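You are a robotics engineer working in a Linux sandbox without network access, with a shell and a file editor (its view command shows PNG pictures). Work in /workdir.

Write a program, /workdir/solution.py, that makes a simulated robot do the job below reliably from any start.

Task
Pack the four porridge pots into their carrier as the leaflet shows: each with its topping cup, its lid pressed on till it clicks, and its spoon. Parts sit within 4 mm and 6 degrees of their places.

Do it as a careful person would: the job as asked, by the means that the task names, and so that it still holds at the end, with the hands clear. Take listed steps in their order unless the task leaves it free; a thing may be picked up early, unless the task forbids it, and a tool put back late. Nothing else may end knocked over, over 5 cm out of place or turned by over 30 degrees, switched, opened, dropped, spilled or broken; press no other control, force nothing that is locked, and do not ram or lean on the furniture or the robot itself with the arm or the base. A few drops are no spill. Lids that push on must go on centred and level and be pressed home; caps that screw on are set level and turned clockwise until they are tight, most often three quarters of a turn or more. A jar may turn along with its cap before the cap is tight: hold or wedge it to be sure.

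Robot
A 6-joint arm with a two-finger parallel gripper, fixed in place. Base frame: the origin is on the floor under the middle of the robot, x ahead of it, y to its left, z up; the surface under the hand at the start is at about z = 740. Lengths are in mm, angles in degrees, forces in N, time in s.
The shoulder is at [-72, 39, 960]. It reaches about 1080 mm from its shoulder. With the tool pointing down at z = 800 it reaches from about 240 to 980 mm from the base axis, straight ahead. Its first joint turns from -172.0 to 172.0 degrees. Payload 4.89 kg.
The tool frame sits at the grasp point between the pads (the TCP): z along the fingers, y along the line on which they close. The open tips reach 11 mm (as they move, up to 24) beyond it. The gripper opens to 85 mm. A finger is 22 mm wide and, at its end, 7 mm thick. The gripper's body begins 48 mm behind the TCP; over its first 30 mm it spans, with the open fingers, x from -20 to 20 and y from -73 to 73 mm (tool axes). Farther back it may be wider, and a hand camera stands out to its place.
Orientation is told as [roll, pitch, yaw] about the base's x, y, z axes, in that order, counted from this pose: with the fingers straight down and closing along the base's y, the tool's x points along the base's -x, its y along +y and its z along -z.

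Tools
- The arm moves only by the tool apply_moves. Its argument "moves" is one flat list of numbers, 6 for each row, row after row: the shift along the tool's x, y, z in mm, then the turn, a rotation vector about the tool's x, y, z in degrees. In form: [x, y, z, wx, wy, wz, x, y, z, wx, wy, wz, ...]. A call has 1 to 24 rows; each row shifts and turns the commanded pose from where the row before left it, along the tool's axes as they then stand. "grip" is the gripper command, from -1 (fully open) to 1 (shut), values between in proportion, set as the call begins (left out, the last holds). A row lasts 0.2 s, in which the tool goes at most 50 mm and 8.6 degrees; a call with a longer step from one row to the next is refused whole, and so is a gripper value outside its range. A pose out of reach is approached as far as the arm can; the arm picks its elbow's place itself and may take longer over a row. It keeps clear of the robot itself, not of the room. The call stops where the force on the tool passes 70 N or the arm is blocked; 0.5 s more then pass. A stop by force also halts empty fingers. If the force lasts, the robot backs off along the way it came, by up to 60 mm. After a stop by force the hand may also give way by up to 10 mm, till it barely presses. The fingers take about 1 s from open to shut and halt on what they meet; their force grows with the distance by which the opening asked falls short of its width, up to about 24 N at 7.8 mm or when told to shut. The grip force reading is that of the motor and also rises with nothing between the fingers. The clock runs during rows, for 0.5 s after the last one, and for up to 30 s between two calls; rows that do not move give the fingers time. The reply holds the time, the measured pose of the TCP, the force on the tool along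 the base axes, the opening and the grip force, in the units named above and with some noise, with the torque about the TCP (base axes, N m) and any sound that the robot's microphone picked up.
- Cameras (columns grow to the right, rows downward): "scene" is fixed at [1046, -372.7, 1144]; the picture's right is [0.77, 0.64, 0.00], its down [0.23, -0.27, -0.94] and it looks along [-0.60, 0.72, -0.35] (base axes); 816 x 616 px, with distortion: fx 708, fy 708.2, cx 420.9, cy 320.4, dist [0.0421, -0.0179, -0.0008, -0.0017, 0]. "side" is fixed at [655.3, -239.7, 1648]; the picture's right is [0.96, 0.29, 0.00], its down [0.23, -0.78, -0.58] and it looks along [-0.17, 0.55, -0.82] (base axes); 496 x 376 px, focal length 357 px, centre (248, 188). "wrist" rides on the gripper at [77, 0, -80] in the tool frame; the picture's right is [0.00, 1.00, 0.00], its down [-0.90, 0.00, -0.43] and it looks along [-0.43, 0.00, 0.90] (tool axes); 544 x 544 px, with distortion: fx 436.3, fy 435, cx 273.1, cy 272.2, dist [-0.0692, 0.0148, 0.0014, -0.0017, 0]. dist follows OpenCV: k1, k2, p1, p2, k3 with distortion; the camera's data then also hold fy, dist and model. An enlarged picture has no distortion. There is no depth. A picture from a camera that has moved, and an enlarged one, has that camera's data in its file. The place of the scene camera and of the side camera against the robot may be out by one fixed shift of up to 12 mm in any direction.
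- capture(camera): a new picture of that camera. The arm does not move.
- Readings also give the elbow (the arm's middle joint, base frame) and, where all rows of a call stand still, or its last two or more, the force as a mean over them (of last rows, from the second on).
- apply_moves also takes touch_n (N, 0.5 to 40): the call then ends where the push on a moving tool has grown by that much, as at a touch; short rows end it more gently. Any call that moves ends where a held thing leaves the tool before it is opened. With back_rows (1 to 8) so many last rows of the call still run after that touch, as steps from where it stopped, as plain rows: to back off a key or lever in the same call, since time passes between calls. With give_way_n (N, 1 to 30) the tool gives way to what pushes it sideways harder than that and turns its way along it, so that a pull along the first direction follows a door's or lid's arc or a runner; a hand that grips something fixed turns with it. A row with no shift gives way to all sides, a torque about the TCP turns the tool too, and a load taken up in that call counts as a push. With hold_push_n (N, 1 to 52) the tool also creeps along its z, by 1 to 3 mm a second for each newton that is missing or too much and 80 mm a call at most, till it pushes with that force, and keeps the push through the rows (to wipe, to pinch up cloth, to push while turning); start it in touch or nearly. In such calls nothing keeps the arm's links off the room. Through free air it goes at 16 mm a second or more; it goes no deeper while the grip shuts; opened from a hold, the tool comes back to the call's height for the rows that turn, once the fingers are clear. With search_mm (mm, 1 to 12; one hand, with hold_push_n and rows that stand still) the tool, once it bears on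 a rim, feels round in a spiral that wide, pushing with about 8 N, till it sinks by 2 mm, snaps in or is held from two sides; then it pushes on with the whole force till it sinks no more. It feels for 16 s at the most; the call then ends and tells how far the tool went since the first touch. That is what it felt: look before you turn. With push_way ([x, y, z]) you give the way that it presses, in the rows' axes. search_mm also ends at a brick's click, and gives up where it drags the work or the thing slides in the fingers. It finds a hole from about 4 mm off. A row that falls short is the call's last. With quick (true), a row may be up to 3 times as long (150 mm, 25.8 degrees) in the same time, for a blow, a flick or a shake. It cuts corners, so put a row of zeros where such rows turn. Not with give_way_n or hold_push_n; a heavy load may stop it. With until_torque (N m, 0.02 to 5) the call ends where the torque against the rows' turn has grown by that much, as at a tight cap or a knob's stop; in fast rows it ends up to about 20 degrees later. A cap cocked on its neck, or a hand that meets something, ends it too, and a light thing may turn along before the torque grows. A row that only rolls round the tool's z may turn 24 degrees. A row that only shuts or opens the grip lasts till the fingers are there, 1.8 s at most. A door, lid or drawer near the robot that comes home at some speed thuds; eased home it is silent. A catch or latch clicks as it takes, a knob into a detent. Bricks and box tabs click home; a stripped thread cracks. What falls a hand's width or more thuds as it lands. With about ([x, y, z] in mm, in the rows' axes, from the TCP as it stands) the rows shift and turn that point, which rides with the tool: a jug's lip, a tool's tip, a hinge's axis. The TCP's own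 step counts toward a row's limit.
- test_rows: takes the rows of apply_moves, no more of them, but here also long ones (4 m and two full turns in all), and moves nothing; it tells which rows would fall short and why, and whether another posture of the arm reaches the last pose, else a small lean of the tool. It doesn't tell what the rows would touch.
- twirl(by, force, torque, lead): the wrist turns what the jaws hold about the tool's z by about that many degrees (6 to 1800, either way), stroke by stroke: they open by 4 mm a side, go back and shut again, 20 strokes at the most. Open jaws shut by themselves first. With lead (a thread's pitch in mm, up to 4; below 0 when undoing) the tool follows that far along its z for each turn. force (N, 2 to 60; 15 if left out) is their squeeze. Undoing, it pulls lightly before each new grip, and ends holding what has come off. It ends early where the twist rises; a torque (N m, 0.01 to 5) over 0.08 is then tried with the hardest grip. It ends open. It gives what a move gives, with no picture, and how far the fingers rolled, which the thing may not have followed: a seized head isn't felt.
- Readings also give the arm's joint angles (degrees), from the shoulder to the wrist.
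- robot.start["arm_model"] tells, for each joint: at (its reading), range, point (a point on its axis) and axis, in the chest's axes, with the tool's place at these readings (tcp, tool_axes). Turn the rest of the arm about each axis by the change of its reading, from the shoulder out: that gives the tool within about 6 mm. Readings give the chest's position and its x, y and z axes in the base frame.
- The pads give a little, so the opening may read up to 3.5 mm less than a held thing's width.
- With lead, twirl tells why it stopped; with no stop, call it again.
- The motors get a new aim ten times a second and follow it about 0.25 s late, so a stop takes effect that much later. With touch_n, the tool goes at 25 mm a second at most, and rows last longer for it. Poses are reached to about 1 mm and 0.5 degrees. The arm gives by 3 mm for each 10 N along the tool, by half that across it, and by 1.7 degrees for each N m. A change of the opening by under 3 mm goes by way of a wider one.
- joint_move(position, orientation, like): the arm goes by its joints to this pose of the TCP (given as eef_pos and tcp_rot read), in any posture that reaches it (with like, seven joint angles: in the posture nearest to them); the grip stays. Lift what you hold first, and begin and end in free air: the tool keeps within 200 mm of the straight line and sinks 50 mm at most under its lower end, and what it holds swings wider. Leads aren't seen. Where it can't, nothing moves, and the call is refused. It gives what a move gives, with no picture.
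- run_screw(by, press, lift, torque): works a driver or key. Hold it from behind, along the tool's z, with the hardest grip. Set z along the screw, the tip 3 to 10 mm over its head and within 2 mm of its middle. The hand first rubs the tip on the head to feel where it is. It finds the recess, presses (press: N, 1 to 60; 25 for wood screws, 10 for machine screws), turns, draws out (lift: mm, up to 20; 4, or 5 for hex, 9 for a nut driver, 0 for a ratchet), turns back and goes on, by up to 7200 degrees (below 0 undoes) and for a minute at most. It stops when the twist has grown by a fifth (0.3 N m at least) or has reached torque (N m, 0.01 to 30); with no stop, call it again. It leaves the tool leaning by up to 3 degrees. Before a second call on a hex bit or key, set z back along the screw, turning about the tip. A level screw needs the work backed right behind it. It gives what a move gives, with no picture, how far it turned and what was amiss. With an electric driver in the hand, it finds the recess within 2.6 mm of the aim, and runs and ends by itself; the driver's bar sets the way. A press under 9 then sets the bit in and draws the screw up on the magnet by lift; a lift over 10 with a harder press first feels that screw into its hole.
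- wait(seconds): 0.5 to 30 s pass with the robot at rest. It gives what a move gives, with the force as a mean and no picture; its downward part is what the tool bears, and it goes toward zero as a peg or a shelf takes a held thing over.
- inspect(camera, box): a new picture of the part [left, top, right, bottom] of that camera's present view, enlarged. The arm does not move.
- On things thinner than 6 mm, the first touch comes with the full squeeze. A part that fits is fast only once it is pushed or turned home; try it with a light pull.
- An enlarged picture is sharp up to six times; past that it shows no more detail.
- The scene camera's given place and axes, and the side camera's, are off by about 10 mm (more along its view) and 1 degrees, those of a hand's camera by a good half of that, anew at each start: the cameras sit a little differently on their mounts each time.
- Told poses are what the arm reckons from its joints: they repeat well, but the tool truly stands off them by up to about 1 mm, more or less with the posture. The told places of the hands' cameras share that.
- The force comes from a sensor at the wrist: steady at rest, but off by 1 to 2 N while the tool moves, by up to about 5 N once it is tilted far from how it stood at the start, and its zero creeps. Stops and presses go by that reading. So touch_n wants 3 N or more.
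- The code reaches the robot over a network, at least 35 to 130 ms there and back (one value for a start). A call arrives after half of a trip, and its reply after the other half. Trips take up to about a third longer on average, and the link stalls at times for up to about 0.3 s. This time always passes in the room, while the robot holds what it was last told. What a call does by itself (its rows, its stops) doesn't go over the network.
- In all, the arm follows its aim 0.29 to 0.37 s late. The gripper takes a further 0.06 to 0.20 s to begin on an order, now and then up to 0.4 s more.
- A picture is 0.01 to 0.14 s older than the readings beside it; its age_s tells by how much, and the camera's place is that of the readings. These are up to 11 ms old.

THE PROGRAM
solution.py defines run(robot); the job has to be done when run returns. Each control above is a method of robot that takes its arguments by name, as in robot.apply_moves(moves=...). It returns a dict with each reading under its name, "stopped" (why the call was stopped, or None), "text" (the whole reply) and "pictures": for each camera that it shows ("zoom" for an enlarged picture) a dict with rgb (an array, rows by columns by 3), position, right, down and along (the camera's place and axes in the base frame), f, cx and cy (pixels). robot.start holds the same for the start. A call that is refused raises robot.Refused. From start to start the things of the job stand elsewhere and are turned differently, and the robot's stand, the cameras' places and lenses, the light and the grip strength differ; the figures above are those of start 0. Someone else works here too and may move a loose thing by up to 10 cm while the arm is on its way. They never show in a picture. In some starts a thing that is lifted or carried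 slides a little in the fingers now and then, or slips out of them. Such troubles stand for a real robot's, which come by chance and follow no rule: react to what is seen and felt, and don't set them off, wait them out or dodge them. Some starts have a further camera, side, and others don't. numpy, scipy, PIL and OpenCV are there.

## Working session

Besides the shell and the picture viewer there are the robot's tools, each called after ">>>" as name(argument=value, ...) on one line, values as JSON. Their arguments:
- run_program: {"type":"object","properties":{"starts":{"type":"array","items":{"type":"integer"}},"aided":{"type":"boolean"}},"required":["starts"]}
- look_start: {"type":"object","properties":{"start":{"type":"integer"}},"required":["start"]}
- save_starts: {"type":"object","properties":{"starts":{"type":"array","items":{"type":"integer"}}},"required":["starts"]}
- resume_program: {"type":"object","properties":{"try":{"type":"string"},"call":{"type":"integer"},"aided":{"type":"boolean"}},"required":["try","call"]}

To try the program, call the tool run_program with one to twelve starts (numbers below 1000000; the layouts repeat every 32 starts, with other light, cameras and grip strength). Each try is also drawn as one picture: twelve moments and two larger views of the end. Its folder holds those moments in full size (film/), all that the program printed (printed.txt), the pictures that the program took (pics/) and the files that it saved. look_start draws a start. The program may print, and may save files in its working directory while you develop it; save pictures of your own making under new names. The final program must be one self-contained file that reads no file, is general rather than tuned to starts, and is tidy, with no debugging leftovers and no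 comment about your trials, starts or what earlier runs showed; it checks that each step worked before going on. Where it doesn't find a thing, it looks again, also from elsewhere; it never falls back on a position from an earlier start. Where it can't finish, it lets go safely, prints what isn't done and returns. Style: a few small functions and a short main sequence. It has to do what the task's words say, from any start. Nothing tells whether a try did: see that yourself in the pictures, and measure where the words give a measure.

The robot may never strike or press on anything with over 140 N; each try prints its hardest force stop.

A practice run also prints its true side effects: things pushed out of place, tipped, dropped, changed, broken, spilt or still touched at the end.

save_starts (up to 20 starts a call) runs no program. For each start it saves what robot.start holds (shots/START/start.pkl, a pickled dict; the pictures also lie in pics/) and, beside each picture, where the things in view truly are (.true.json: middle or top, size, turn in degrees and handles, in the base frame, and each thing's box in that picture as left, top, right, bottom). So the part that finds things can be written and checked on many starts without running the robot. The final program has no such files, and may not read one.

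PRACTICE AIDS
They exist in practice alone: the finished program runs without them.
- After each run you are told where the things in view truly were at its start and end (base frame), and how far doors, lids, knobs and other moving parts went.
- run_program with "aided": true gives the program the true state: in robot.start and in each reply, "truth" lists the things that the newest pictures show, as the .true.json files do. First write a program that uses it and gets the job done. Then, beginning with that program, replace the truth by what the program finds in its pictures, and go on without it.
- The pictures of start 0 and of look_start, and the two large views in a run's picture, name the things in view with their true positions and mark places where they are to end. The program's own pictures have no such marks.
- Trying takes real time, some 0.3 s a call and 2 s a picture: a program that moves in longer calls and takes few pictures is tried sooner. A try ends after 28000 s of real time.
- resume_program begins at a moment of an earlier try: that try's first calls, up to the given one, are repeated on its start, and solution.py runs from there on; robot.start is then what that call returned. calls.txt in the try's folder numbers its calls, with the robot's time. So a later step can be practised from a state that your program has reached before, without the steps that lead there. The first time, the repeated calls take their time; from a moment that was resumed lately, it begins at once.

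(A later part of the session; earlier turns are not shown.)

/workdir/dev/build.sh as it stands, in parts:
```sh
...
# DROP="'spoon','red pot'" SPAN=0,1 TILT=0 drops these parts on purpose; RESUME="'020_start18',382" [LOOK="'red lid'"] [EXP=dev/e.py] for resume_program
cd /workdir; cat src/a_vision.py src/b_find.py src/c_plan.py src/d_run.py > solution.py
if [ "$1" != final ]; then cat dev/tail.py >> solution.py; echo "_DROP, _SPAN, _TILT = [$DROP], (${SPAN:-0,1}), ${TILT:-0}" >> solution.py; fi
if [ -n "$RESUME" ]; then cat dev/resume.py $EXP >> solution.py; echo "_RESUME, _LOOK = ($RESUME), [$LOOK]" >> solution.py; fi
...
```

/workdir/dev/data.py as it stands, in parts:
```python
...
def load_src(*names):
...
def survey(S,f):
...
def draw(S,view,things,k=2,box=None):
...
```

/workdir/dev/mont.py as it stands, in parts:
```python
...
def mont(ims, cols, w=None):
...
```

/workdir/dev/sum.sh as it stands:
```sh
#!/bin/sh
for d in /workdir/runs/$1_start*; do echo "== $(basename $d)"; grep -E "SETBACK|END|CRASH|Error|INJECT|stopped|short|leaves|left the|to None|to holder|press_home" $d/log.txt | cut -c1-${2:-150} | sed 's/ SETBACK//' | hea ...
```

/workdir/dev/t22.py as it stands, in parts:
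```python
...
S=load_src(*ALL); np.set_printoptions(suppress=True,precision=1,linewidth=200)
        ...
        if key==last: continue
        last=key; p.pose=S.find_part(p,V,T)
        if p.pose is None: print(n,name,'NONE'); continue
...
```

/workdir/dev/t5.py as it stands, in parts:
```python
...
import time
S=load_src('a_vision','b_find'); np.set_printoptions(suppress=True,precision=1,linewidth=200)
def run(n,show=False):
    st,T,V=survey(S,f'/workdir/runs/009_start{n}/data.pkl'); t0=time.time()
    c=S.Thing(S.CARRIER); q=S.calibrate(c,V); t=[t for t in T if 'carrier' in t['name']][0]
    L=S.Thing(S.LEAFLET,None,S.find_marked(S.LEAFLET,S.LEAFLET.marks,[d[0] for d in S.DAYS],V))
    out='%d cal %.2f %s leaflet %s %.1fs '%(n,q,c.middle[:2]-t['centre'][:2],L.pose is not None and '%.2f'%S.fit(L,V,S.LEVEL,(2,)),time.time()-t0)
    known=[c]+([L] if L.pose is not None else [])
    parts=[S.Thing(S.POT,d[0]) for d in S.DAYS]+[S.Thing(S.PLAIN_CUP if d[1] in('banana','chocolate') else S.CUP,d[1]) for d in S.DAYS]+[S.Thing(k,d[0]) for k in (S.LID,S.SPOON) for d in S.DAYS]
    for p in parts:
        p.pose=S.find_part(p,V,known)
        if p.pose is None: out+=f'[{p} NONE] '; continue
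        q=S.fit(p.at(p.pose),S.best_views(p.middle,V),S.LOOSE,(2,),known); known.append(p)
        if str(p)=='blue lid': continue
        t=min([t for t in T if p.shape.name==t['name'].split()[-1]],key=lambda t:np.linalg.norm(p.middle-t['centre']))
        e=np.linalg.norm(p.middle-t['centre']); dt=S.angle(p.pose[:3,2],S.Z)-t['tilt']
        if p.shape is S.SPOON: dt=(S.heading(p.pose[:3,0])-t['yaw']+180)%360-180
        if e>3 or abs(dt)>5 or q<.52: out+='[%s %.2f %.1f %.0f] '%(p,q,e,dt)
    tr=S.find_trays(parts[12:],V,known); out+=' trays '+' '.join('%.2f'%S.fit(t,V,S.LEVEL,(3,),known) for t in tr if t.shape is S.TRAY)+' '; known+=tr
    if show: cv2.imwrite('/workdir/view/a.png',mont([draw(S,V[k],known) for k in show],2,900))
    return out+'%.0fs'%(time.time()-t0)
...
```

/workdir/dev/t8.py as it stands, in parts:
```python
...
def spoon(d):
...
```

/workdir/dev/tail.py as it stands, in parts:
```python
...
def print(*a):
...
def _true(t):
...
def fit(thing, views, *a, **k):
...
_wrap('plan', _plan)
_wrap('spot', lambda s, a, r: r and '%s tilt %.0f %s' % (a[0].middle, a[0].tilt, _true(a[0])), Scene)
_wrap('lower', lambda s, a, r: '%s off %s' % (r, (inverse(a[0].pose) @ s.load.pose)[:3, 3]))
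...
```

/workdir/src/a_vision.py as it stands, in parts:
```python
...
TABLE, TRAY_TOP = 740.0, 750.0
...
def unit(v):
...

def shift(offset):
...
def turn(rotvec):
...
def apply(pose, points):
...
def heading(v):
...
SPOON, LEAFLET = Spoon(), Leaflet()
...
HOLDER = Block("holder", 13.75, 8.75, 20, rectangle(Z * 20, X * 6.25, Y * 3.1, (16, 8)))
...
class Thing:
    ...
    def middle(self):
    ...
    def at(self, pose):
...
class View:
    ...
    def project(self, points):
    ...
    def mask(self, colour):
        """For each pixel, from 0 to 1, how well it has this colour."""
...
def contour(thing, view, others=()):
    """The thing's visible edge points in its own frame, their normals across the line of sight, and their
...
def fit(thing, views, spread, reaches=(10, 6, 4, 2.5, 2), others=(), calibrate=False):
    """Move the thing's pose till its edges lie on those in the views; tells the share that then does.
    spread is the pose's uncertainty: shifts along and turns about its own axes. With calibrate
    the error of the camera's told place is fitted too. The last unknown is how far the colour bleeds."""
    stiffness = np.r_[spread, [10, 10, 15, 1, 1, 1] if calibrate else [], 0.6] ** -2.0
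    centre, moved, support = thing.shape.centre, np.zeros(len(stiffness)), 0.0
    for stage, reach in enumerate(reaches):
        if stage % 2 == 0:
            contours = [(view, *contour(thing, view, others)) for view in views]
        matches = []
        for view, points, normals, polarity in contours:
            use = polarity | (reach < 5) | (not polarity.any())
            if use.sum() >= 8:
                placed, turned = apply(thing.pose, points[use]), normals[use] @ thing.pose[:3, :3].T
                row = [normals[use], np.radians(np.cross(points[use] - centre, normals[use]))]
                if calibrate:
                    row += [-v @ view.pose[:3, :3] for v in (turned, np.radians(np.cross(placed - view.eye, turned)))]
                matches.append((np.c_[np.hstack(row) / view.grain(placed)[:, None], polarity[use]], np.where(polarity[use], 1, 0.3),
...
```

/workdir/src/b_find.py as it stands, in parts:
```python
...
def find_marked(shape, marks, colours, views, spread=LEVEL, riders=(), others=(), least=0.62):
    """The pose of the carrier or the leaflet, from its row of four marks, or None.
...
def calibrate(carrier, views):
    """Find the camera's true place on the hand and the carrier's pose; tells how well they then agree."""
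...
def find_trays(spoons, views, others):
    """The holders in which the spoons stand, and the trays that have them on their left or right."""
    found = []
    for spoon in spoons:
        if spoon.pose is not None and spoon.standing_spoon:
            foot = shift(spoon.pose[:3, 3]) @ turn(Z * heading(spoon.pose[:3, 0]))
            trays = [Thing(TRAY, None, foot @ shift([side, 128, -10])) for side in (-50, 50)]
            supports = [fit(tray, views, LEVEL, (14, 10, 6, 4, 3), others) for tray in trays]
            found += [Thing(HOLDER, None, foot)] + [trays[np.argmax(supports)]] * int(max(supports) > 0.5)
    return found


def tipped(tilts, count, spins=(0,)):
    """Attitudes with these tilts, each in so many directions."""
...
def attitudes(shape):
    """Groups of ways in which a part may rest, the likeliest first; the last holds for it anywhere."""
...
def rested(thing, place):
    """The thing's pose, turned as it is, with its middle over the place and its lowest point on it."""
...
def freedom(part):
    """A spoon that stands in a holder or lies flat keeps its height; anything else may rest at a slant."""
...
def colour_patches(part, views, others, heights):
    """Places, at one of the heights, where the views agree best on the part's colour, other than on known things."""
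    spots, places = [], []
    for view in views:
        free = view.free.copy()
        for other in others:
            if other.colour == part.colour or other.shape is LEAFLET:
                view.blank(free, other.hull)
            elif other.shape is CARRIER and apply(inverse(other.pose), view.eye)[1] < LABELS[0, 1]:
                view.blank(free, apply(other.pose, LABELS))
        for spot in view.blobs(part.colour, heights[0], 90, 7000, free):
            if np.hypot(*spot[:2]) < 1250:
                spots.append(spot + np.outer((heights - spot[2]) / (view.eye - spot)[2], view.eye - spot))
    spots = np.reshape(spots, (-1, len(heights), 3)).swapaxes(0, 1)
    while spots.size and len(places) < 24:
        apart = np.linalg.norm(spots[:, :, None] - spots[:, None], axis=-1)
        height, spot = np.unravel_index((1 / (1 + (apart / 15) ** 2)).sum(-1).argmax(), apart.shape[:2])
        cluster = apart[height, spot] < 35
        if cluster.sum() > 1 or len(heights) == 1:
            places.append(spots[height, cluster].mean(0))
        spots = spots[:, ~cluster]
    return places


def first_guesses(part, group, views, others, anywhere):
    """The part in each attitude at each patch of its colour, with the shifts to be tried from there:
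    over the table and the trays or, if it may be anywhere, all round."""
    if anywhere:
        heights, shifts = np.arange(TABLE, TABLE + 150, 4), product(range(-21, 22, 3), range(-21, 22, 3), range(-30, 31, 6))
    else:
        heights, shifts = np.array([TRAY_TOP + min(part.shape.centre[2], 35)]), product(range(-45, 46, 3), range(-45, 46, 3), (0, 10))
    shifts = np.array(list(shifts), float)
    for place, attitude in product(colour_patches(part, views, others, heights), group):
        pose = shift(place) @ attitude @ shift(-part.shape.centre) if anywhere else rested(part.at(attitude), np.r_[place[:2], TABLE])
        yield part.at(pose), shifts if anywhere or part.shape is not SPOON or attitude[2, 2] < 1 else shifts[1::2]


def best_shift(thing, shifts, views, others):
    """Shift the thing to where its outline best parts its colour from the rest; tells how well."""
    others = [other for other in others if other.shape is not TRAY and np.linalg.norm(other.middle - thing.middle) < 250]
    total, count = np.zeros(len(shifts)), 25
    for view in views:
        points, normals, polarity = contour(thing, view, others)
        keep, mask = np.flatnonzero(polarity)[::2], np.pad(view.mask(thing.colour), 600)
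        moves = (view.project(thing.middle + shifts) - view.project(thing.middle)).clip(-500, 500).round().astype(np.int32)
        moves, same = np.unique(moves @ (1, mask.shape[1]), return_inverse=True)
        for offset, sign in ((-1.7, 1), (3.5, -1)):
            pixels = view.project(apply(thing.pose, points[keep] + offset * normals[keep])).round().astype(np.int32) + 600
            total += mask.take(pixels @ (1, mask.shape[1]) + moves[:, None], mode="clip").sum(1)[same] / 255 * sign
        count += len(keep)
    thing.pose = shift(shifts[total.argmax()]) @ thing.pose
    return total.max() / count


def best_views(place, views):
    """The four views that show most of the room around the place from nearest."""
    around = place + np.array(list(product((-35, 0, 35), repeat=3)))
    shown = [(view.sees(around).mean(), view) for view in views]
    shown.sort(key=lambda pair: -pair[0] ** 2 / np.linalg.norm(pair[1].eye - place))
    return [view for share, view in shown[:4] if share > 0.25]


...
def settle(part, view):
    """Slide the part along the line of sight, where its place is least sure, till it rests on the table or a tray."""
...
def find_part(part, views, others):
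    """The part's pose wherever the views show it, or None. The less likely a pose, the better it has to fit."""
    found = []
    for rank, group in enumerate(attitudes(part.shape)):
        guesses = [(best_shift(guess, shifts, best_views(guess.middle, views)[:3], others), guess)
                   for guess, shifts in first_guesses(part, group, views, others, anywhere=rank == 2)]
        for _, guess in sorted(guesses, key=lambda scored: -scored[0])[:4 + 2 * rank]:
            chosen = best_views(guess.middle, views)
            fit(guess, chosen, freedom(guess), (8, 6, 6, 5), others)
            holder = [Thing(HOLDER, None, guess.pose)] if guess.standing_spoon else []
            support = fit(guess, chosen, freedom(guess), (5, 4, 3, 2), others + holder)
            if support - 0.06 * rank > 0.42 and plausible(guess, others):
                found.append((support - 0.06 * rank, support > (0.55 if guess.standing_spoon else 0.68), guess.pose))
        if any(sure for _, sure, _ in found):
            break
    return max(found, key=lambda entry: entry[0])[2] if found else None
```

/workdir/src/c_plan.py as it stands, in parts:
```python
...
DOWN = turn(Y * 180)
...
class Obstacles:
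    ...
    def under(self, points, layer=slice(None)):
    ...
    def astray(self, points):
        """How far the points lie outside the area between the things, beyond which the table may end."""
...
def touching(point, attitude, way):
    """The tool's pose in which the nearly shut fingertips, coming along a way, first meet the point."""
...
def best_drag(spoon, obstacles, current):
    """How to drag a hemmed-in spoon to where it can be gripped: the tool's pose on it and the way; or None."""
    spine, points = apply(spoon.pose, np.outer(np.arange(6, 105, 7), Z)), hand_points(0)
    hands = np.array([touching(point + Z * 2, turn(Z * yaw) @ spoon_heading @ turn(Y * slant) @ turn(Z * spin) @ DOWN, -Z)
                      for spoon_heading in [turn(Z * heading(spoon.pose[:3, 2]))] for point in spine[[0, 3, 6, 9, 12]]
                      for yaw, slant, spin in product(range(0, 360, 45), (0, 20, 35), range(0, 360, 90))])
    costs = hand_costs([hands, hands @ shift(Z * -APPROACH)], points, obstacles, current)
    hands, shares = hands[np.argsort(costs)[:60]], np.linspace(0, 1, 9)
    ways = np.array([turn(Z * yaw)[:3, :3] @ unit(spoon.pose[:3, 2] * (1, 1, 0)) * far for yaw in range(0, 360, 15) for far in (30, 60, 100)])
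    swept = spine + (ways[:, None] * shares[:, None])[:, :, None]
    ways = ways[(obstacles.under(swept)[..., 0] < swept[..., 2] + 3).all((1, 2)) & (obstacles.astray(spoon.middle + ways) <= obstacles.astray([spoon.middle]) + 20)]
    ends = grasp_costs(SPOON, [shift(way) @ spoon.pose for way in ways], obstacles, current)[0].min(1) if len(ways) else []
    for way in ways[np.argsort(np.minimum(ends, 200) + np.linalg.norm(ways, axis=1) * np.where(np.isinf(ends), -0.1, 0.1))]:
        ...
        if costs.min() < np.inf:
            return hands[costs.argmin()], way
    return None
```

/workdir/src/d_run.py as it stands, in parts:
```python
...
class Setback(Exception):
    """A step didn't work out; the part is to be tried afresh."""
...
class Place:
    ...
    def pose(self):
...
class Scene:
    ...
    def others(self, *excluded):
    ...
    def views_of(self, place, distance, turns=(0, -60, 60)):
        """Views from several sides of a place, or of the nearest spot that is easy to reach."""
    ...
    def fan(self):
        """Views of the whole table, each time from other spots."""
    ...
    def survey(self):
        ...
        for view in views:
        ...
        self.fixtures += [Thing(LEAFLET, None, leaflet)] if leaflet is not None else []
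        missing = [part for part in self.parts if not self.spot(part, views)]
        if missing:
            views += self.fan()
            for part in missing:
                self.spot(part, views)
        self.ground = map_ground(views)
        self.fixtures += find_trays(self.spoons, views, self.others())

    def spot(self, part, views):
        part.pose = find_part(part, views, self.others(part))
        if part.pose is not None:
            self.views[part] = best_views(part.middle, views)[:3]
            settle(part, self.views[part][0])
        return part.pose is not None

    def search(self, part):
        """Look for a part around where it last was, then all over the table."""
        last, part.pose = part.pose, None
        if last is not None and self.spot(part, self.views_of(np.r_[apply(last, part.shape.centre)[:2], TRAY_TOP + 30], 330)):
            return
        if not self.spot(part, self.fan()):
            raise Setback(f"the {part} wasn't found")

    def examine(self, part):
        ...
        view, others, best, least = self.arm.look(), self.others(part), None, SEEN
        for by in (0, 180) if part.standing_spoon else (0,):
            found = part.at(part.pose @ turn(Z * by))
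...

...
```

```bash
cd /workdir; python3 - <<'E'
import re
def sub(f,a,b):
    s=open(f).read(); assert s.count(a)==1,(f,a,s.count(a)); open(f,'w').write(s.replace(a,b))
B,C,D='src/b_find.py','src/c_plan.py','src/d_run.py'
sub(B,"""    while spots.size and len(places) < 24:""","""    while spots.size and len(places) < (24 if len(heights) == 1 else 4):""")
sub(B,'''    """The part's pose wherever the views show it, or None. The less likely a pose, the better it has to fit."""''',
'''    """The part's pose wherever the views show it, or None, and whether that is beyond doubt.
    The less likely a pose, the better it has to fit."""''')
sub(B,"""                found.append((support - 0.06 * rank, support > (0.55 if guess.standing_spoon else 0.68), guess.pose))
        if any(sure for _, sure, _ in found):
            break
    return max(found, key=lambda entry: entry[0])[2] if found else None""",
"""                found.append((support - 0.06 * rank, guess.pose, support > (0.55 if guess.standing_spoon else 0.68)))
        if any(sure for _, _, sure in found):
            break
    return max(found, key=lambda entry: entry[0])[1:]""")
sub(B,"""    found = []
    for rank, group""","""    found = [(0, None, False)]
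    for rank, group""")
sub(D,"""        missing = [part for part in self.parts if not self.spot(part, views)]
        if missing:
            views += self.fan()
            for part in missing:
                self.spot(part, views)
""","""        doubtful = [part for part in self.parts if not self.spot(part, views)]
        if doubtful:
            views += self.fan()
            for part in doubtful:
                self.spot(part, views)
""")
sub(D,"""        part.pose = find_part(part, views, self.others(part))
        if part.pose is not None:
            self.views[part] = best_views(part.middle, views)[:3]
            settle(part, self.views[part][0])
        return part.pose is not None
""",'''        """Find the part in the views; tells whether its pose is beyond doubt."""
        part.pose, sure = find_part(part, views, self.others(part))
        if part.pose is not None:
            self.views[part] = best_views(part.middle, views)[:3]
            settle(part, self.views[part][0])
        return sure
''')
sub(D,"""        last, part.pose = part.pose, None
        if last is not None and self.spot(part, self.views_of(np.r_[apply(last, part.shape.centre)[:2], TRAY_TOP + 30], 330)):
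            return
        if not self.spot(part, self.fan()):
            raise Setback(f"the {part} wasn't found")
""","""        last, part.pose = part.at(part.pose), None
        views = [] if last.pose is None else self.views_of(np.r_[last.middle[:2], TRAY_TOP + 30], 330)
        if not self.spot(part, views):
            self.spot(part, views + self.fan())
        if part.pose is None:
            raise Setback(f"the {part} wasn't found")
""")
sub(D,"""        for by in (0, 180) if part.standing_spoon else (0,):""","""        for by in (0, 180) if part.shape is SPOON and part.tilt < 60 else (0,):""")
sub(C,"""    hands = np.array([touching(point + Z * 2, turn(Z * yaw) @ spoon_heading @ turn(Y * slant) @ turn(Z * spin) @ DOWN, -Z)
                      for spoon_heading in [turn(Z * heading(spoon.pose[:3, 2]))] for point in spine[[0, 3, 6, 9, 12]]
                      for yaw, slant, spin in product(range(0, 360, 45), (0, 20, 35), range(0, 360, 90))])
""","""    along = turn(Z * heading(spoon.pose[:3, 2]))
    hands = np.array([touching(point + Z * 2, along @ attitude @ DOWN, -Z)
                      for point, attitude in product(spine[::3], tipped((0, 20, 35), 8, range(0, 360, 90)))])
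""")
sub(C,"""    ways = np.array([turn(Z * yaw)[:3, :3] @ unit(spoon.pose[:3, 2] * (1, 1, 0)) * far for yaw in range(0, 360, 15) for far in (30, 60, 100)])
    swept = spine + (ways[:, None] * shares[:, None])[:, :, None]
    ways = ways[(obstacles.under(swept)[..., 0] < swept[..., 2] + 3).all((1, 2)) & (obstacles.astray(spoon.middle + ways) <= obstacles.astray([spoon.middle]) + 20)]
""","""    ways = np.array([apply(along @ turn(Z * yaw), X * far) for yaw, far in product(range(0, 360, 15), (30, 60, 100))])
    ways = ways[obstacles.astray(spoon.middle + ways) <= obstacles.astray([spoon.middle]) + 20]
    swept = spine + (ways[:, None] * shares[:, None])[:, :, None]
    ways = ways[(obstacles.under(swept, 0) < swept[..., 2] + 3).all((1, 2))]
""")
sub('dev/t5.py',"""        p.pose=S.find_part(p,V,known)
""","""        t1=time.time(); p.pose,sure=S.find_part(p,V,known)
        if not sure or time.time()-t1>6: out+='{%s %s %.0fs} '%(p,sure,time.time()-t1)
""")
sub('dev/t22.py',"last=key; p.pose=S.find_part(p,V,T)","last=key; p.pose,sure=S.find_part(p,V,T)")
sub('dev/tail.py',"""lambda s, a, r: r and '%s tilt %.0f %s' % (a[0].middle, a[0].tilt, _true(a[0])), Scene)""","""lambda s, a, r: a[0].pose is not None and '%s %s tilt %.0f %s' % ('sure' if r else 'UNSURE', a[0].middle, a[0].tilt, _true(a[0])), Scene)""")
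E
cd dev; time timeout 570 python3 t5.py
```

```text
32 cal 0.94 [ 0.9 -0.8] leaflet 0.81 4.2s {raspberry cup False 3s} [raspberry cup 0.63 5.5 6] [yellow spoon 0.51 1.2 1]  trays 0.72 0.72 0.69 0.69 16s
33 cal 0.95 [ 0.8 -0.5] leaflet 0.73 4.3s  trays 0.64 0.64 0.66 0.66 15s
34 cal 0.93 [-0.1 -0.6] leaflet 0.80 4.4s {chocolate cup False 8s} [green spoon 0.51 3.0 -2]  trays 0.68 0.69 0.71 0.71 25s
37 cal 0.95 [-0.6 -0.8] leaflet 0.75 3.8s {yellow pot True 6s} {hazelnut cup False 14s} {red spoon False 50s} [red spoon NONE] [yellow spoon 0.43 2.7 -1] [blue spoon 0.51 3.2 -2]  trays 0.69 0.68 0.68 81s
39 cal 0.96 [-0.4  0.4] leaflet 0.80 4.3s {red pot False 22s}  trays 0.67 0.67 0.65 0.65 42s
40 cal 0.94 [0.8 0.6] leaflet 0.80 4.3s {red spoon False 50s} [red spoon NONE]  trays 0.62 0.68 0.68 67s
41 cal 0.92 [-1.3  1.1] leaflet 0.81 4.0s {hazelnut cup False 6s} {chocolate cup False 16s} [yellow spoon 0.49 2.1 -1]  trays 0.73 0.72 0.67 0.67 38s
42 cal 0.95 [0.2 0.6] leaflet 0.80 3.4s [blue spoon 0.52 0.8 -2]  trays 0.69 0.69 0.74 0.74 11s
43 cal 0.93 [-0.2  0.4] leaflet 0.78 3.1s {green pot False 3s} [chocolate cup 0.76 5.3 -1]  trays 0.63 0.63 0.66 0.66 18s
44 cal 0.95 [ 0.  -0.3] leaflet 0.73 3.0s {red pot False 15s} {hazelnut cup False 11s} [blue spoon 0.37 1.9 -1]  trays 0.73 0.73 0.71 0.71 35s
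47 cal 0.94 [0.2 1.1] leaflet 0.79 3.2s {chocolate cup False 12s}  trays 0.70 0.70 0.66 0.66 26s
48 cal 0.94 [-0.   1.5] leaflet 0.73 2.3s {red pot False 15s} {hazelnut cup False 9s} {raspberry cup False 1s} [raspberry cup 0.70 1.3 -6] [yellow spoon 0.49 1.2 3]  trays 0.70 0.70 0.69 0.69 35s
real	3m39.987s
user	6m40.056s
sys	0m2.606s
```

```bash
cd /workdir/dev; sed -e "s#load_src('a_vision','b_find')#load_src('../src_v2/a_vision','../src_v2/b_find')#; s#p.pose,sure=S.find_part(p,V,known)#p.pose,sure=S.find_part(p,V,known),True#" t5.py > /tmp/t5old.py; cp /tmp/t5old.py t5old.py; (python3 t5old.py 37 & python3 t5old.py 40 & wait); rm t5old.py; for k in "spoon 30 0" "pot 24 0"; do python3 kin.py $k & done; wait
```

```text
40 cal 0.94 [0.8 0.6] leaflet 0.80 3.2s {blue pot True 8s} [red spoon 0.54 1.0 -180]  trays 0.63 0.68 0.68 19s
37 cal 0.95 [-0.6 -0.8] leaflet 0.75 3.1s {yellow pot True 7s} {hazelnut cup True 52s} {red spoon True 97s} [red spoon 0.54 358.9 144] [yellow spoon 0.42 2.7 -1] [blue spoon 0.51 3.2 -2]  trays 0.69 0.68 0.68 165s
pot {'ok1': 12, 'ok2': 12} 41s
spoon {'ok2': 22, 'ok3': 6, 'ok4': 2} 55s
```

```bash
cd /workdir/dev; cat > t24.py <<'E'
from data import *
S=load_src('a_vision','b_find'); np.set_printoptions(suppress=True,precision=1,linewidth=200)
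n=int(sys.argv[1]); st,T,V=survey(S,f'/workdir/runs/009_start{n}/data.pkl')
c=S.Thing(S.CARRIER); q=S.calibrate(c,V)
L=S.Thing(S.LEAFLET,None,S.find_marked(S.LEAFLET,S.LEAFLET.marks,[d[0] for d in S.DAYS],V)); known=[c,L]
for p in (S.Thing(S.POT,'red'),S.Thing(S.LID,'red')): p.pose=S.find_part(p,V,known)[0]; known.append(p)
p=S.Thing(S.SPOON,'red'); print([t['centre'] for t in T if 'spoon' in t['name']], len(V))
print(np.array(S.colour_patches(p,V,known,np.array([785.]))))
G=[(S.best_shift(g,s,S.best_views(g.middle,V)[:3],known),g) for g,s in S.first_guesses(p,S.attitudes(S.SPOON)[0],V,known,False)]
for q,g in sorted(G,key=lambda e:-e[0])[:6]:
    ch=S.best_views(g.middle,V); m=g.middle; S.fit(g,ch,S.freedom(g),(8,6,6,5),known); s=S.fit(g,ch,S.freedom(g),(5,4,3,2),known+[S.Thing(S.HOLDER,None,g.pose)])
    print('%.2f'%q,m,g.middle,'%.2f'%s,S.heading(g.pose[:3,0]),g.standing_spoon,len(ch))
t=min([t for t in T if 'spoon' in t['name']],key=lambda t:np.linalg.norm(np.array(t['centre'])-c.middle+ 400*c.pose[:3,0]))
ims=[]
for t in [t for t in T if 'spoon' in t['name']]:
  for v in S.best_views(np.array(t['centre']),V):
    u=v.project(np.array(t['centre'])).astype(int); im=np.pad(np.hstack([v.rgb[...,::-1]]),((80,80),(80,80),(0,0))); ims.append(im[u[1]:u[1]+160,u[0]:u[0]+160])
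cv2.imwrite('../view/a.png',mont(ims,4,250))
E
python3 t24.py 40
```

```text
[[142.0, 677.0, 804.0], [71.0, 747.0, 804.0], [495.0, 323.0, 804.0], [566.0, 252.0, 804.0]] 12
[[ 939.1  271.6  785. ]
 [ 970.4  160.8  785. ]
 [ 926.1  313.4  785. ]
 [ 983.4  288.   785. ]
 [ 922.6  162.3  785. ]
 [ 135.9  688.7  785. ]
 [ 953.5  214.1  785. ]
 [1015.7  150.2  785. ]
 [1014.3  201.7  785. ]
 [ 998.   239.3  785. ]
 [ 888.7  305.9  785. ]
 [ 957.1  132.4  785. ]
 [ 161.3  714.   785. ]]
0.42 [969.3 162.7 804.5] [967.4 164.7 804.4] 0.37 56.061601177529155 True 2
0.42 [969.3 162.7 804.5] [969.3 163.4 804.5] 0.36 -123.83774244666922 True 2
0.41 [967.6 198.3 804.5] [960.1 197.5 804.5] 0.33 93.69934007598756 True 2
0.40 [969.3 162.7 804.5] [969.9 164.6 804.4] 0.38 -44.239277813459616 True 2
0.40 [967.6 198.3 804.5] [961.4 197.4 804.6] 0.35 -82.59485644680836 True 2
0.40 [969.3 162.7 804.5] [970.3 165.1 804.5] 0.35 -39.94460892617538 True 2
```

View /workdir/view/a.png

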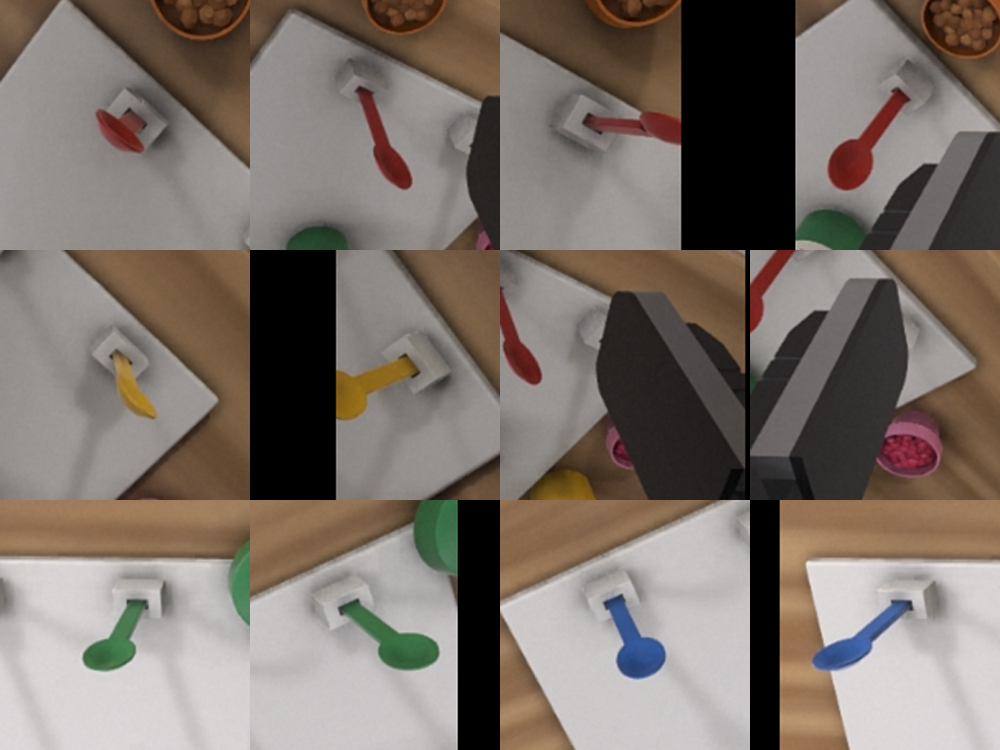

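```bash
cd /workdir/dev; cat >> t24.py <<'E'
print('near truth')
ims=[]
for q,g in sorted([e for e in G if e[1].middle[0]<300],key=lambda e:-e[0])[:3]:
    ch=S.best_views(g.middle,V); print('%.2f'%q,g.middle,S.heading(g.pose[:3,0]),[ '%.2f'%S.best_shift(g.at(g.pose),np.zeros((1,3)),[v],known) for v in ch],[S.contour(g,v,known)[2].sum() for v in ch])
    S.fit(g,ch,S.freedom(g),(8,6,6,5),known); s=S.fit(g,ch,S.freedom(g),(5,4,3,2),known+[S.Thing(S.HOLDER,None,g.pose)]); print(s,g.middle)
for v in ch:
    u=v.project(g.middle).astype(int)
    for im in (draw(S,v,[g],4),cv2.resize(np.dstack([v.mask('red')]*3),None,fx=4,fy=4,interpolation=0)):
        im=np.pad(im,((320,320),(320,320),(0,0))); ims.append(im[4*u[1]+80:4*u[1]+560,4*u[0]+80:4*u[0]+560])
cv2.imwrite('../view/a.png',mont(ims,4,330))
E
python3 t24.py 40 | tail -7
```

```text
near truth
0.39 [141.9 679.7 804.5] -59.999999999999986 ['0.36', '0.38', '0.20', '0.30'] [np.int64(121), np.int64(97), np.int64(80), np.int64(106)]
0.8306606567332045 [141.7 676.9 804.5]
0.37 [138.9 676.7 804.5] -30.00000000000003 ['0.26', '0.23', '0.42', '0.32'] [np.int64(98), np.int64(104), np.int64(86), np.int64(161)]
0.8331426707082504 [141.7 677.  804.5]
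0.37 [141.9 676.7 804.5] 150.0 ['0.29', '0.19', '0.36', '0.43'] [np.int64(92), np.int64(106), np.int64(87), np.int64(166)]
0.6532663246382995 [141.3 676.6 804.5]
```

View /workdir/view/a.png

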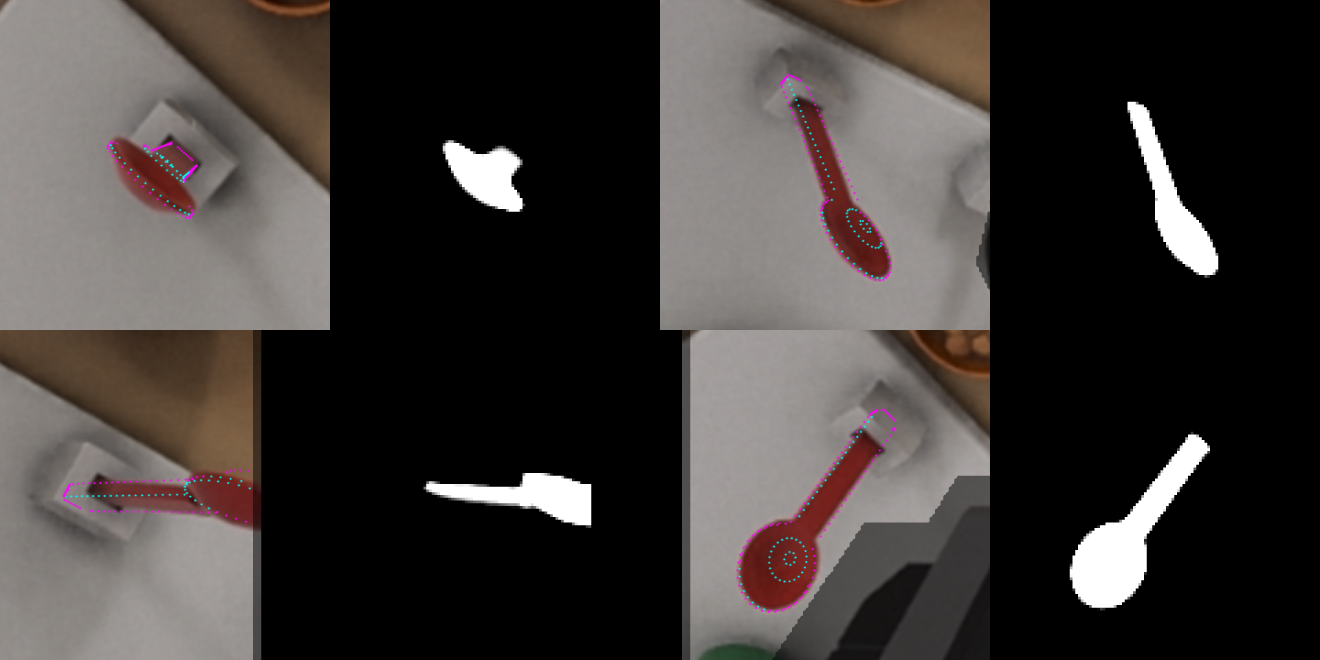

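```bash
cd /workdir; cat > dev/ed.py <<'E'
def sub(f,a,b):
    f='/workdir/'+f; s=open(f).read(); assert s.count(a)==1,(f,a,s.count(a)); open(f,'w').write(s.replace(a,b))
A,B,C,D,T='src/a_vision.py','src/b_find.py','src/c_plan.py','src/d_run.py','dev/tail.py'
E
cd dev; python3 - <<'E'
from ed import *
s=open('/workdir/'+B).read()
a=s.index('def first_guesses'); b=s.index('def best_shift')
s=s[:a]+'''def first_guesses(part, group, views, others, anywhere):
    """The part in each attitude at each patch of its colour, with the shifts to be tried from there:
    over the trays and the table or, if it may be anywhere, all round."""
    heights = np.arange(TABLE, TABLE + 150, 4) if anywhere else np.array([TRAY_TOP + min(part.shape.centre[2], 35)])
    aside, up = (range(-21, 22, 3), range(-30, 31, 6)) if anywhere else (range(-45, 46, 3), (0, TABLE - TRAY_TOP))
    shifts = np.array(list(product(aside, aside, up)), float)
    for place, attitude in product(colour_patches(part, views, others, heights), group):
        guess = part.at(shift(place) @ attitude @ shift(-part.shape.centre))
        if not anywhere:
            guess.pose = rested(guess, np.r_[place[:2], TRAY_TOP])
        yield guess, shifts[shifts[:, 2] == 0] if guess.standing_spoon else shifts


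def holder_of(part):
    """The holder that hides a standing spoon's foot, as a list."""
    return [Thing(HOLDER, None, part.pose)] if part.standing_spoon else []


'''+s[b:]
open('/workdir/'+B,'w').write(s)
sub(B,"contour(thing, view, others)\n        keep","contour(thing, view, others + holder_of(thing))\n        keep")
sub(B,'''def best_views(place, views):''','''def shortlist(scored, count):
    """The best of the scored guesses, spread over the places at which they are."""
    for _ in range(min(count, len(scored))):
        best = max(scored, key=lambda pair: pair[0])[1]
        scored = [(score - 0.07 * (np.linalg.norm(guess.middle - best.middle) < 120), guess)
                  for score, guess in scored if guess is not best]
        yield best


def best_views(place, views):''')
sub(B,"""        for _, guess in sorted(guesses, key=lambda scored: -scored[0])[:4 + 2 * rank]:""","""        for guess in shortlist(guesses, 4 + 2 * rank):""")
sub(B,"""            holder = [Thing(HOLDER, None, guess.pose)] if guess.standing_spoon else []
            support = fit(guess, chosen, freedom(guess), (5, 4, 3, 2), others + holder)""","""            support = fit(guess, chosen, freedom(guess), (5, 4, 3, 2), others + holder_of(guess))""")
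E
time timeout 570 python3 t5.py
```

```text
32 cal 0.94 [ 0.9 -0.8] leaflet 0.81 3.1s {raspberry cup False 2s} [raspberry cup 0.63 5.5 6] [yellow spoon 0.51 1.2 1]  trays 0.72 0.72 0.69 0.69 13s
33 cal 0.95 [ 0.8 -0.5] leaflet 0.73 3.1s  trays 0.64 0.64 0.66 0.66 12s
34 cal 0.93 [-0.1 -0.6] leaflet 0.80 3.6s {chocolate cup False 6s} [green spoon 0.51 2.9 -2]  trays 0.68 0.69 0.71 0.71 19s
37 cal 0.95 [-0.6 -0.8] leaflet 0.75 3.1s {hazelnut cup False 11s} [red spoon 0.51 2.6 -0] [yellow spoon 0.43 2.7 -1] [blue spoon 0.51 3.2 -2]  trays 0.69 0.69 0.68 0.68 24s
39 cal 0.96 [-0.4  0.4] leaflet 0.80 2.9s {red pot False 15s}  trays 0.67 0.67 0.65 0.65 29s
40 cal 0.94 [0.8 0.6] leaflet 0.80 2.9s  trays 0.62 0.63 0.68 0.68 13s
41 cal 0.92 [-1.3  1.1] leaflet 0.81 3.1s {hazelnut cup False 10s} {chocolate cup False 13s} [yellow spoon 0.49 2.1 -1]  trays 0.72 0.72 0.67 0.67 36s
42 cal 0.95 [0.2 0.6] leaflet 0.80 3.6s [blue spoon 0.52 0.8 -2]  trays 0.69 0.69 0.74 0.74 11s
43 cal 0.93 [-0.2  0.4] leaflet 0.78 3.4s {green pot False 11s} {chocolate cup True 7s} [chocolate cup 0.75 3.0 -0]  trays 0.63 0.63 0.66 0.66 32s
44 cal 0.95 [ 0.  -0.3] leaflet 0.73 3.5s {red pot False 15s} {hazelnut cup False 11s} [blue spoon 0.37 1.9 -1]  trays 0.73 0.73 0.71 0.71 34s
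47 cal 0.94 [0.2 1.1] leaflet 0.79 3.2s {chocolate cup False 10s}  trays 0.70 0.70 0.66 0.66 23s
48 cal 0.94 [-0.   1.5] leaflet 0.73 2.0s {red pot False 12s} {hazelnut cup False 8s} {raspberry cup False 2s} [raspberry cup 0.70 1.3 -6] [yellow spoon 0.49 1.2 3]  trays 0.70 0.70 0.69 0.69 32s
real	2m32.268s
user	4m34.658s
sys	0m2.711s
```

```bash
cd /workdir; sh dev/build.sh
```

```text
1501 solution.py
```

>>> run_program(starts=[15,16,20], aided=true)

```text
start 15: the program ran to its end; ended at 577 s after 282 calls; force stops 0; side effects: none; picture: runs/024_start15/film.png
truly, at the start (base frame, mm): pot carrier middle [428.0, 538.0, 756.0], turned -45.0 degrees; porridge pot middle [223.0, 663.0, 792.0], turned -68.0 degrees; hazelnut cup middle [34.0, 759.0, 759.0], turned -50.0 degrees; porridge spoon middle [142.0, 606.0, 804.0], turned -45.0 degrees; porridge pot middle [244.0, 547.0, 782.0], turned -19.0 degrees; chocolate cup middle [660.0, 146.0, 754.0], turned -58.0 degrees; porridge spoon middle [71.0, 677.0, 804.0], turned -45.0 degrees; porridge pot middle [263.0, 819.0, 792.0], turned -126.0 degrees; raspberry cup middle [85.0, 586.0, 754.0], turned 7.0 degrees; porridge spoon middle [496.0, 256.0, 804.0], turned -46.0 degrees; porridge pot middle [434.0, 690.0, 767.0], turned 44.0 degrees; banana cup middle [629.0, 264.0, 764.0], turned 42.0 degrees; porridge spoon middle [565.0, 184.0, 804.0], turned -46.0 degrees; pot lid middle [316.0, 424.0, 750.0], turned -103.0 degrees; pot lid middle [658.0, 440.0, 760.0], turned -22.0 degrees; pot lid middle [788.0, 316.0, 760.0], turned -50.0 degrees
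truly, at the end (base frame, mm): pot carrier middle [428.0, 538.0, 756.0], turned -45.0 degrees; porridge pot middle [354.0, 630.0, 796.0], turned -82.0 degrees; hazelnut cup middle [354.0, 630.0, 834.0], turned -76.0 degrees; porridge spoon middle [319.0, 594.0, 803.0], turned -45.0 degrees; porridge pot middle [409.0, 576.0, 796.0], turned 6.0 degrees; chocolate cup middle [409.0, 576.0, 834.0], turned -13.0 degrees; porridge spoon middle [375.0, 541.0, 803.0], turned -45.0 degrees; porridge pot middle [465.0, 522.0, 796.0], turned -140.0 degrees; raspberry cup middle [465.0, 522.0, 834.0], turned -78.0 degrees; porridge spoon middle [429.0, 484.0, 803.0], turned -45.0 degrees; porridge pot middle [521.0, 466.0, 796.0], turned 162.0 degrees; banana cup middle [521.0, 466.0, 834.0], turned 67.0 degrees; porridge spoon middle [484.0, 428.0, 803.0], turned -45.0 degrees; pot lid middle [354.0, 630.0, 841.0], turned -89.0 degrees; pot lid middle [409.0, 576.0, 841.0], turned -7.0 degrees; pot lid middle [465.0, 522.0, 841.0], turned -25.0 degrees

start 16: the program ran to its end; ended at 713 s after 332 calls; force stops 0; side effects: none; picture: runs/024_start16/film.png
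truly, at the start (base frame, mm): pot carrier middle [569.0, 538.0, 756.0], turned -45.0 degrees; porridge pot middle [211.0, 704.0, 792.0], turned -130.0 degrees; hazelnut cup middle [325.0, 639.0, 764.0], turned 46.0 degrees; porridge spoon middle [250.0, 603.0, 804.0], turned -43.0 degrees; porridge pot middle [171.0, 807.0, 782.0], turned 128.0 degrees; chocolate cup middle [484.0, 436.0, 754.0], turned -173.0 degrees; porridge spoon middle [176.0, 671.0, 804.0], turned -43.0 degrees; porridge pot middle [333.0, 896.0, 792.0], turned 136.0 degrees; raspberry cup middle [308.0, 546.0, 760.0], turned -102.0 degrees; porridge spoon middle [637.0, 252.0, 804.0], turned -45.0 degrees; porridge pot middle [461.0, 877.0, 767.0], turned -56.0 degrees; banana cup middle [386.0, 500.0, 754.0], turned -107.0 degrees; porridge spoon middle [708.0, 182.0, 804.0], turned -45.0 degrees; pot lid middle [909.0, 421.0, 750.0], turned -135.0 degrees; pot lid middle [964.0, 292.0, 750.0], turned 101.0 degrees; pot lid middle [720.0, 365.0, 760.0], turned 100.0 degrees
truly, at the end (base frame, mm): pot carrier middle [569.0, 538.0, 756.0], turned -45.0 degrees; porridge pot middle [496.0, 631.0, 796.0], turned -155.0 degrees; hazelnut cup middle [496.0, 631.0, 834.0], turned 10.0 degrees; porridge spoon middle [461.0, 594.0, 803.0], turned -45.0 degrees; porridge pot middle [551.0, 577.0, 796.0], turned 142.0 degrees; chocolate cup middle [551.0, 577.0, 834.0], turned -169.0 degrees; porridge spoon middle [517.0, 541.0, 803.0], turned -46.0 degrees; porridge pot middle [608.0, 520.0, 796.0], turned 151.0 degrees; raspberry cup middle [608.0, 520.0, 834.0], turned -118.0 degrees; porridge spoon middle [571.0, 485.0, 803.0], turned -46.0 degrees; porridge pot middle [662.0, 466.0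, 796.0], turned 0.0 degrees; banana cup middle [662.0, 467.0, 834.0], turned -131.0 degrees; porridge spoon middle [625.0, 429.0, 803.0], turned -44.0 degrees; pot lid middle [496.0, 631.0, 841.0], turned -60.0 degrees; pot lid middle [551.0, 577.0, 841.0], turned 75.0 degrees; pot lid middle [608.0, 520.0, 841.0], turned 115.0 degrees

start 20: the program ran to its end; ended at 629 s after 313 calls; force stops 0; side effects: none; picture: runs/024_start20/film.png
truly, at the start (base frame, mm): pot carrier middle [534.0, 574.0, 756.0], turned -45.0 degrees; porridge pot middle [401.0, 489.0, 782.0], turned -72.0 degrees; hazelnut cup middle [266.0, 707.0, 764.0], turned 49.0 degrees; porridge spoon middle [248.0, 641.0, 804.0], turned -45.0 degrees; porridge pot middle [392.0, 597.0, 767.0], turned -129.0 degrees; chocolate cup middle [820.0, 231.0, 754.0], turned 111.0 degrees; porridge spoon middle [177.0, 712.0, 804.0], turned -45.0 degrees; porridge pot middle [317.0, 980.0, 787.0], turned -180.0 degrees; raspberry cup middle [70.0, 794.0, 754.0], turned 142.0 degrees; porridge spoon middle [607.0, 288.0, 804.0], turned -44.0 degrees; porridge pot middle [405.0, 844.0, 792.0], turned -168.0 degrees; banana cup middle [713.0, 410.0, 764.0], turned 112.0 degrees; porridge spoon middle [679.0, 219.0, 804.0], turned -44.0 degrees; pot lid middle [766.0, 506.0, 760.0], turned 48.0 degrees; pot lid middle [717.0, 133.0, 755.0], turned -116.0 degrees; pot lid middle [888.0, 403.0, 760.0], turned 77.0 degrees
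truly, at the end (base frame, mm): pot carrier middle [534.0, 574.0, 756.0], turned -45.0 degrees; porridge pot middle [460.0, 666.0, 796.0], turned -57.0 degrees; hazelnut cup middle [460.0, 667.0, 834.0], turned 123.0 degrees; porridge spoon middle [424.0, 630.0, 803.0], turned -45.0 degrees; porridge pot middle [515.0, 612.0, 796.0], turned -143.0 degrees; chocolate cup middle [515.0, 612.0, 834.0], turned 147.0 degrees; porridge spoon middle [480.0, 574.0, 803.0], turned -45.0 degrees; porridge pot middle [571.0, 557.0, 796.0], turned 147.0 degrees; raspberry cup middle [571.0, 557.0, 834.0], turned 95.0 degrees; porridge spoon middle [535.0, 519.0, 803.0], turned -45.0 degrees; porridge pot middle [627.0, 501.0, 796.0], turned 178.0 degrees; banana cup middle [627.0, 502.0, 834.0], turned 117.0 degrees; porridge spoon middle [590.0, 464.0, 803.0], turned -46.0 degrees; pot lid middle [460.0, 666.0, 841.0], turned 73.0 degrees; pot lid middle [515.0, 612.0, 841.0], turned -71.0 degrees; pot lid middle [571.0, 557.0, 841.0], turned 92.0 degrees
```

```bash
cd /workdir; sh dev/sum.sh 024; for d in runs/024*; do echo $d; grep -E "UNSURE|lower False" $d/log.txt | cut -c1-140; done; cp -r src src_v3
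```

```text
== 024_start15
282| END packed 16 cpu 47
== 024_start16
96| plan blue pot z 53 lean 120 w 52 slant 33/32 roll 22/-111 stretch 754/746 to None tilt 88 cpu 1.3
125| the blue pot slipped out of the fingers
332| END packed 16 cpu 118
== 024_start20
44| plan green pot z 32 lean 45 w 52 slant 31/45 roll -15/-13 stretch 789/334 to None tilt 0 cpu 2.1
95| plan yellow pot z 41 lean 60 w 52 slant 40/60 roll -105/-78 stretch 450/762 to None tilt 0 cpu 2.2
313| END packed 16 cpu 49
runs/024_start15
225| lower False off [-0.4 -0.3 23.9] cpu 0.1
runs/024_start16
29| spot red pot UNSURE [209.7 705.2 792.7] tilt 0 ERR [-1.3  1.2  0.7] tilt 0/0 cpu 13.0
29| spot hazelnut cup UNSURE [323.3 639.5 764.7] tilt 2 ERR [-1.7  0.5  0.7] tilt 2/0 cpu 8.3
29| spot chocolate cup UNSURE [484.4 436.8 754.5] tilt 2 ERR [0.4 0.8 0.5] tilt 2/0 cpu 9.3
49| spot red pot UNSURE [209.6 705.2 792.7] tilt 0 ERR [-1.4  1.2  0.7] tilt 0/0 cpu 8.0
49| spot hazelnut cup UNSURE [323.1 639.8 764.7] tilt 2 ERR [-1.9  0.8  0.7] tilt 2/0 cpu 14.5
49| spot chocolate cup UNSURE [484.4 436.8 754.5] tilt 2 ERR [0.4 0.8 0.5] tilt 2/0 cpu 16.8
runs/024_start20
```

```bash
cd /workdir; DROP="'red pot','green pot','hazelnut','banana','chocolate','yellow lid','blue lid','green lid'" SPAN=0.2,1 sh dev/build.sh
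```

```text
1501 solution.py
```

>>> run_program(starts=[23,24], aided=true)

```text
start 23: the program ran to its end; ended at 959 s after 501 calls; force stops 0; side effects: none; picture: runs/025_start23/film.png
truly, at the start (base frame, mm): pot carrier middle [583.0, 551.0, 756.0], turned -45.0 degrees; porridge pot middle [272.0, 881.0, 782.0], turned 40.0 degrees; hazelnut cup middle [458.0, 454.0, 754.0], turned -40.0 degrees; porridge spoon middle [283.0, 606.0, 804.0], turned -45.0 degrees; porridge pot middle [134.0, 735.0, 787.0], turned -24.0 degrees; chocolate cup middle [763.0, 260.0, 764.0], turned 166.0 degrees; porridge spoon middle [213.0, 677.0, 804.0], turned -45.0 degrees; porridge pot middle [390.0, 721.0, 792.0], turned 47.0 degrees; raspberry cup middle [190.0, 806.0, 754.0], turned 59.0 degrees; porridge spoon middle [637.0, 252.0, 804.0], turned -45.0 degrees; porridge pot middle [385.0, 537.0, 782.0], turned 54.0 degrees; banana cup middle [522.0, 341.0, 754.0], turned 86.0 degrees; porridge spoon middle [708.0, 182.0, 804.0], turned -45.0 degrees; pot lid middle [654.0, 333.0, 760.0], turned 51.0 degrees; pot lid middle [768.0, 108.0, 755.0], turned 117.0 degrees; pot lid middle [923.0, 377.0, 757.0], turned 171.0 degrees
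truly, at the end (base frame, mm): pot carrier middle [583.0, 551.0, 756.0], turned -45.0 degrees; porridge pot middle [512.0, 645.0, 796.0], turned 2.0 degrees; hazelnut cup middle [512.0, 644.0, 834.0], turned -17.0 degrees; porridge spoon middle [474.0, 608.0, 803.0], turned -46.0 degrees; porridge pot middle [566.0, 589.0, 796.0], turned -20.0 degrees; chocolate cup middle [567.0, 588.0, 834.0], turned -83.0 degrees; porridge spoon middle [532.0, 554.0, 803.0], turned -45.0 degrees; porridge pot middle [620.0, 533.0, 796.0], turned 5.0 degrees; raspberry cup middle [620.0, 534.0, 834.0], turned 24.0 degrees; porridge spoon middle [582.0, 496.0, 803.0], turned -45.0 degrees; porridge pot middle [675.0, 478.0, 796.0], turned 39.0 degrees; banana cup middle [675.0, 478.0, 834.0], turned 96.0 degrees; porridge spoon middle [639.0, 442.0, 803.0], turned -46.0 degrees; pot lid middle [512.0, 645.0, 841.0], turned 67.0 degrees; pot lid middle [566.0, 589.0, 841.0], turned -150.0 degrees; pot lid middle [620.0, 533.0, 841.0], turned -104.0 degrees

start 24: the program ran to its end; ended at 2143 s after 1048 calls; force stops 0; side effects: none; picture: runs/025_start24/film.png
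truly, at the start (base frame, mm): pot carrier middle [341.0, 453.0, 756.0], turned 149.0 degrees; porridge pot middle [426.0, 610.0, 782.0], turned -98.0 degrees; hazelnut cup middle [178.0, 696.0, 764.0], turned -161.0 degrees; porridge spoon middle [105.0, 610.0, 804.0], turned -47.0 degrees; porridge pot middle [170.0, 821.0, 792.0], turned 29.0 degrees; chocolate cup middle [603.0, 472.0, 760.0], turned 176.0 degrees; porridge spoon middle [37.0, 683.0, 804.0], turned -47.0 degrees; porridge pot middle [204.0, 950.0, 783.0], turned 105.0 degrees; raspberry cup middle [24.0, 786.0, 759.0], turned -131.0 degrees; porridge spoon middle [493.0, 243.0, 804.0], turned -44.0 degrees; porridge pot middle [347.0, 866.0, 767.0], turned 124.0 degrees; banana cup middle [563.0, 576.0, 754.0], turned 171.0 degrees; porridge spoon middle [564.0, 173.0, 804.0], turned -44.0 degrees; pot lid middle [780.0, 431.0, 750.0], turned 104.0 degrees; pot lid middle [699.0, 167.0, 750.0], turned 16.0 degrees; pot lid middle [797.0, 321.0, 757.0], turned -44.0 degrees
truly, at the end (base frame, mm): pot carrier middle [341.0, 453.0, 756.0], turned 149.0 degrees; porridge pot middle [432.0, 380.0, 796.0], turned 148.0 degrees; hazelnut cup middle [433.0, 380.0, 834.0], turned -84.0 degrees; porridge spoon middle [460.0, 423.0, 803.0], turned 149.0 degrees; porridge pot middle [366.0, 421.0, 796.0], turned -4.0 degrees; chocolate cup middle [519.0, 518.0, 754.0], turned 51.0 degrees; porridge spoon middle [37.0, 683.0, 804.0], turned -47.0 degrees; porridge pot middle [301.0, 462.0, 796.0], turned 168.0 degrees; raspberry cup middle [302.0, 463.0, 834.0], turned 168.0 degrees; porridge spoon middle [493.0, 243.0, 804.0], turned -44.0 degrees; porridge pot middle [234.0, 502.0, 796.0], turned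 120.0 degrees; banana cup middle [234.0, 502.0, 834.0], turned -146.0 degrees; porridge spoon middle [260.0, 545.0, 803.0], turned 149.0 degrees; pot lid middle [432.0, 380.0, 841.0], turned 93.0 degrees; pot lid middle [699.0, 167.0, 750.0], turned 16.0 degrees; pot lid middle [414.0, 489.0, 769.0], turned -32.0 degrees
```

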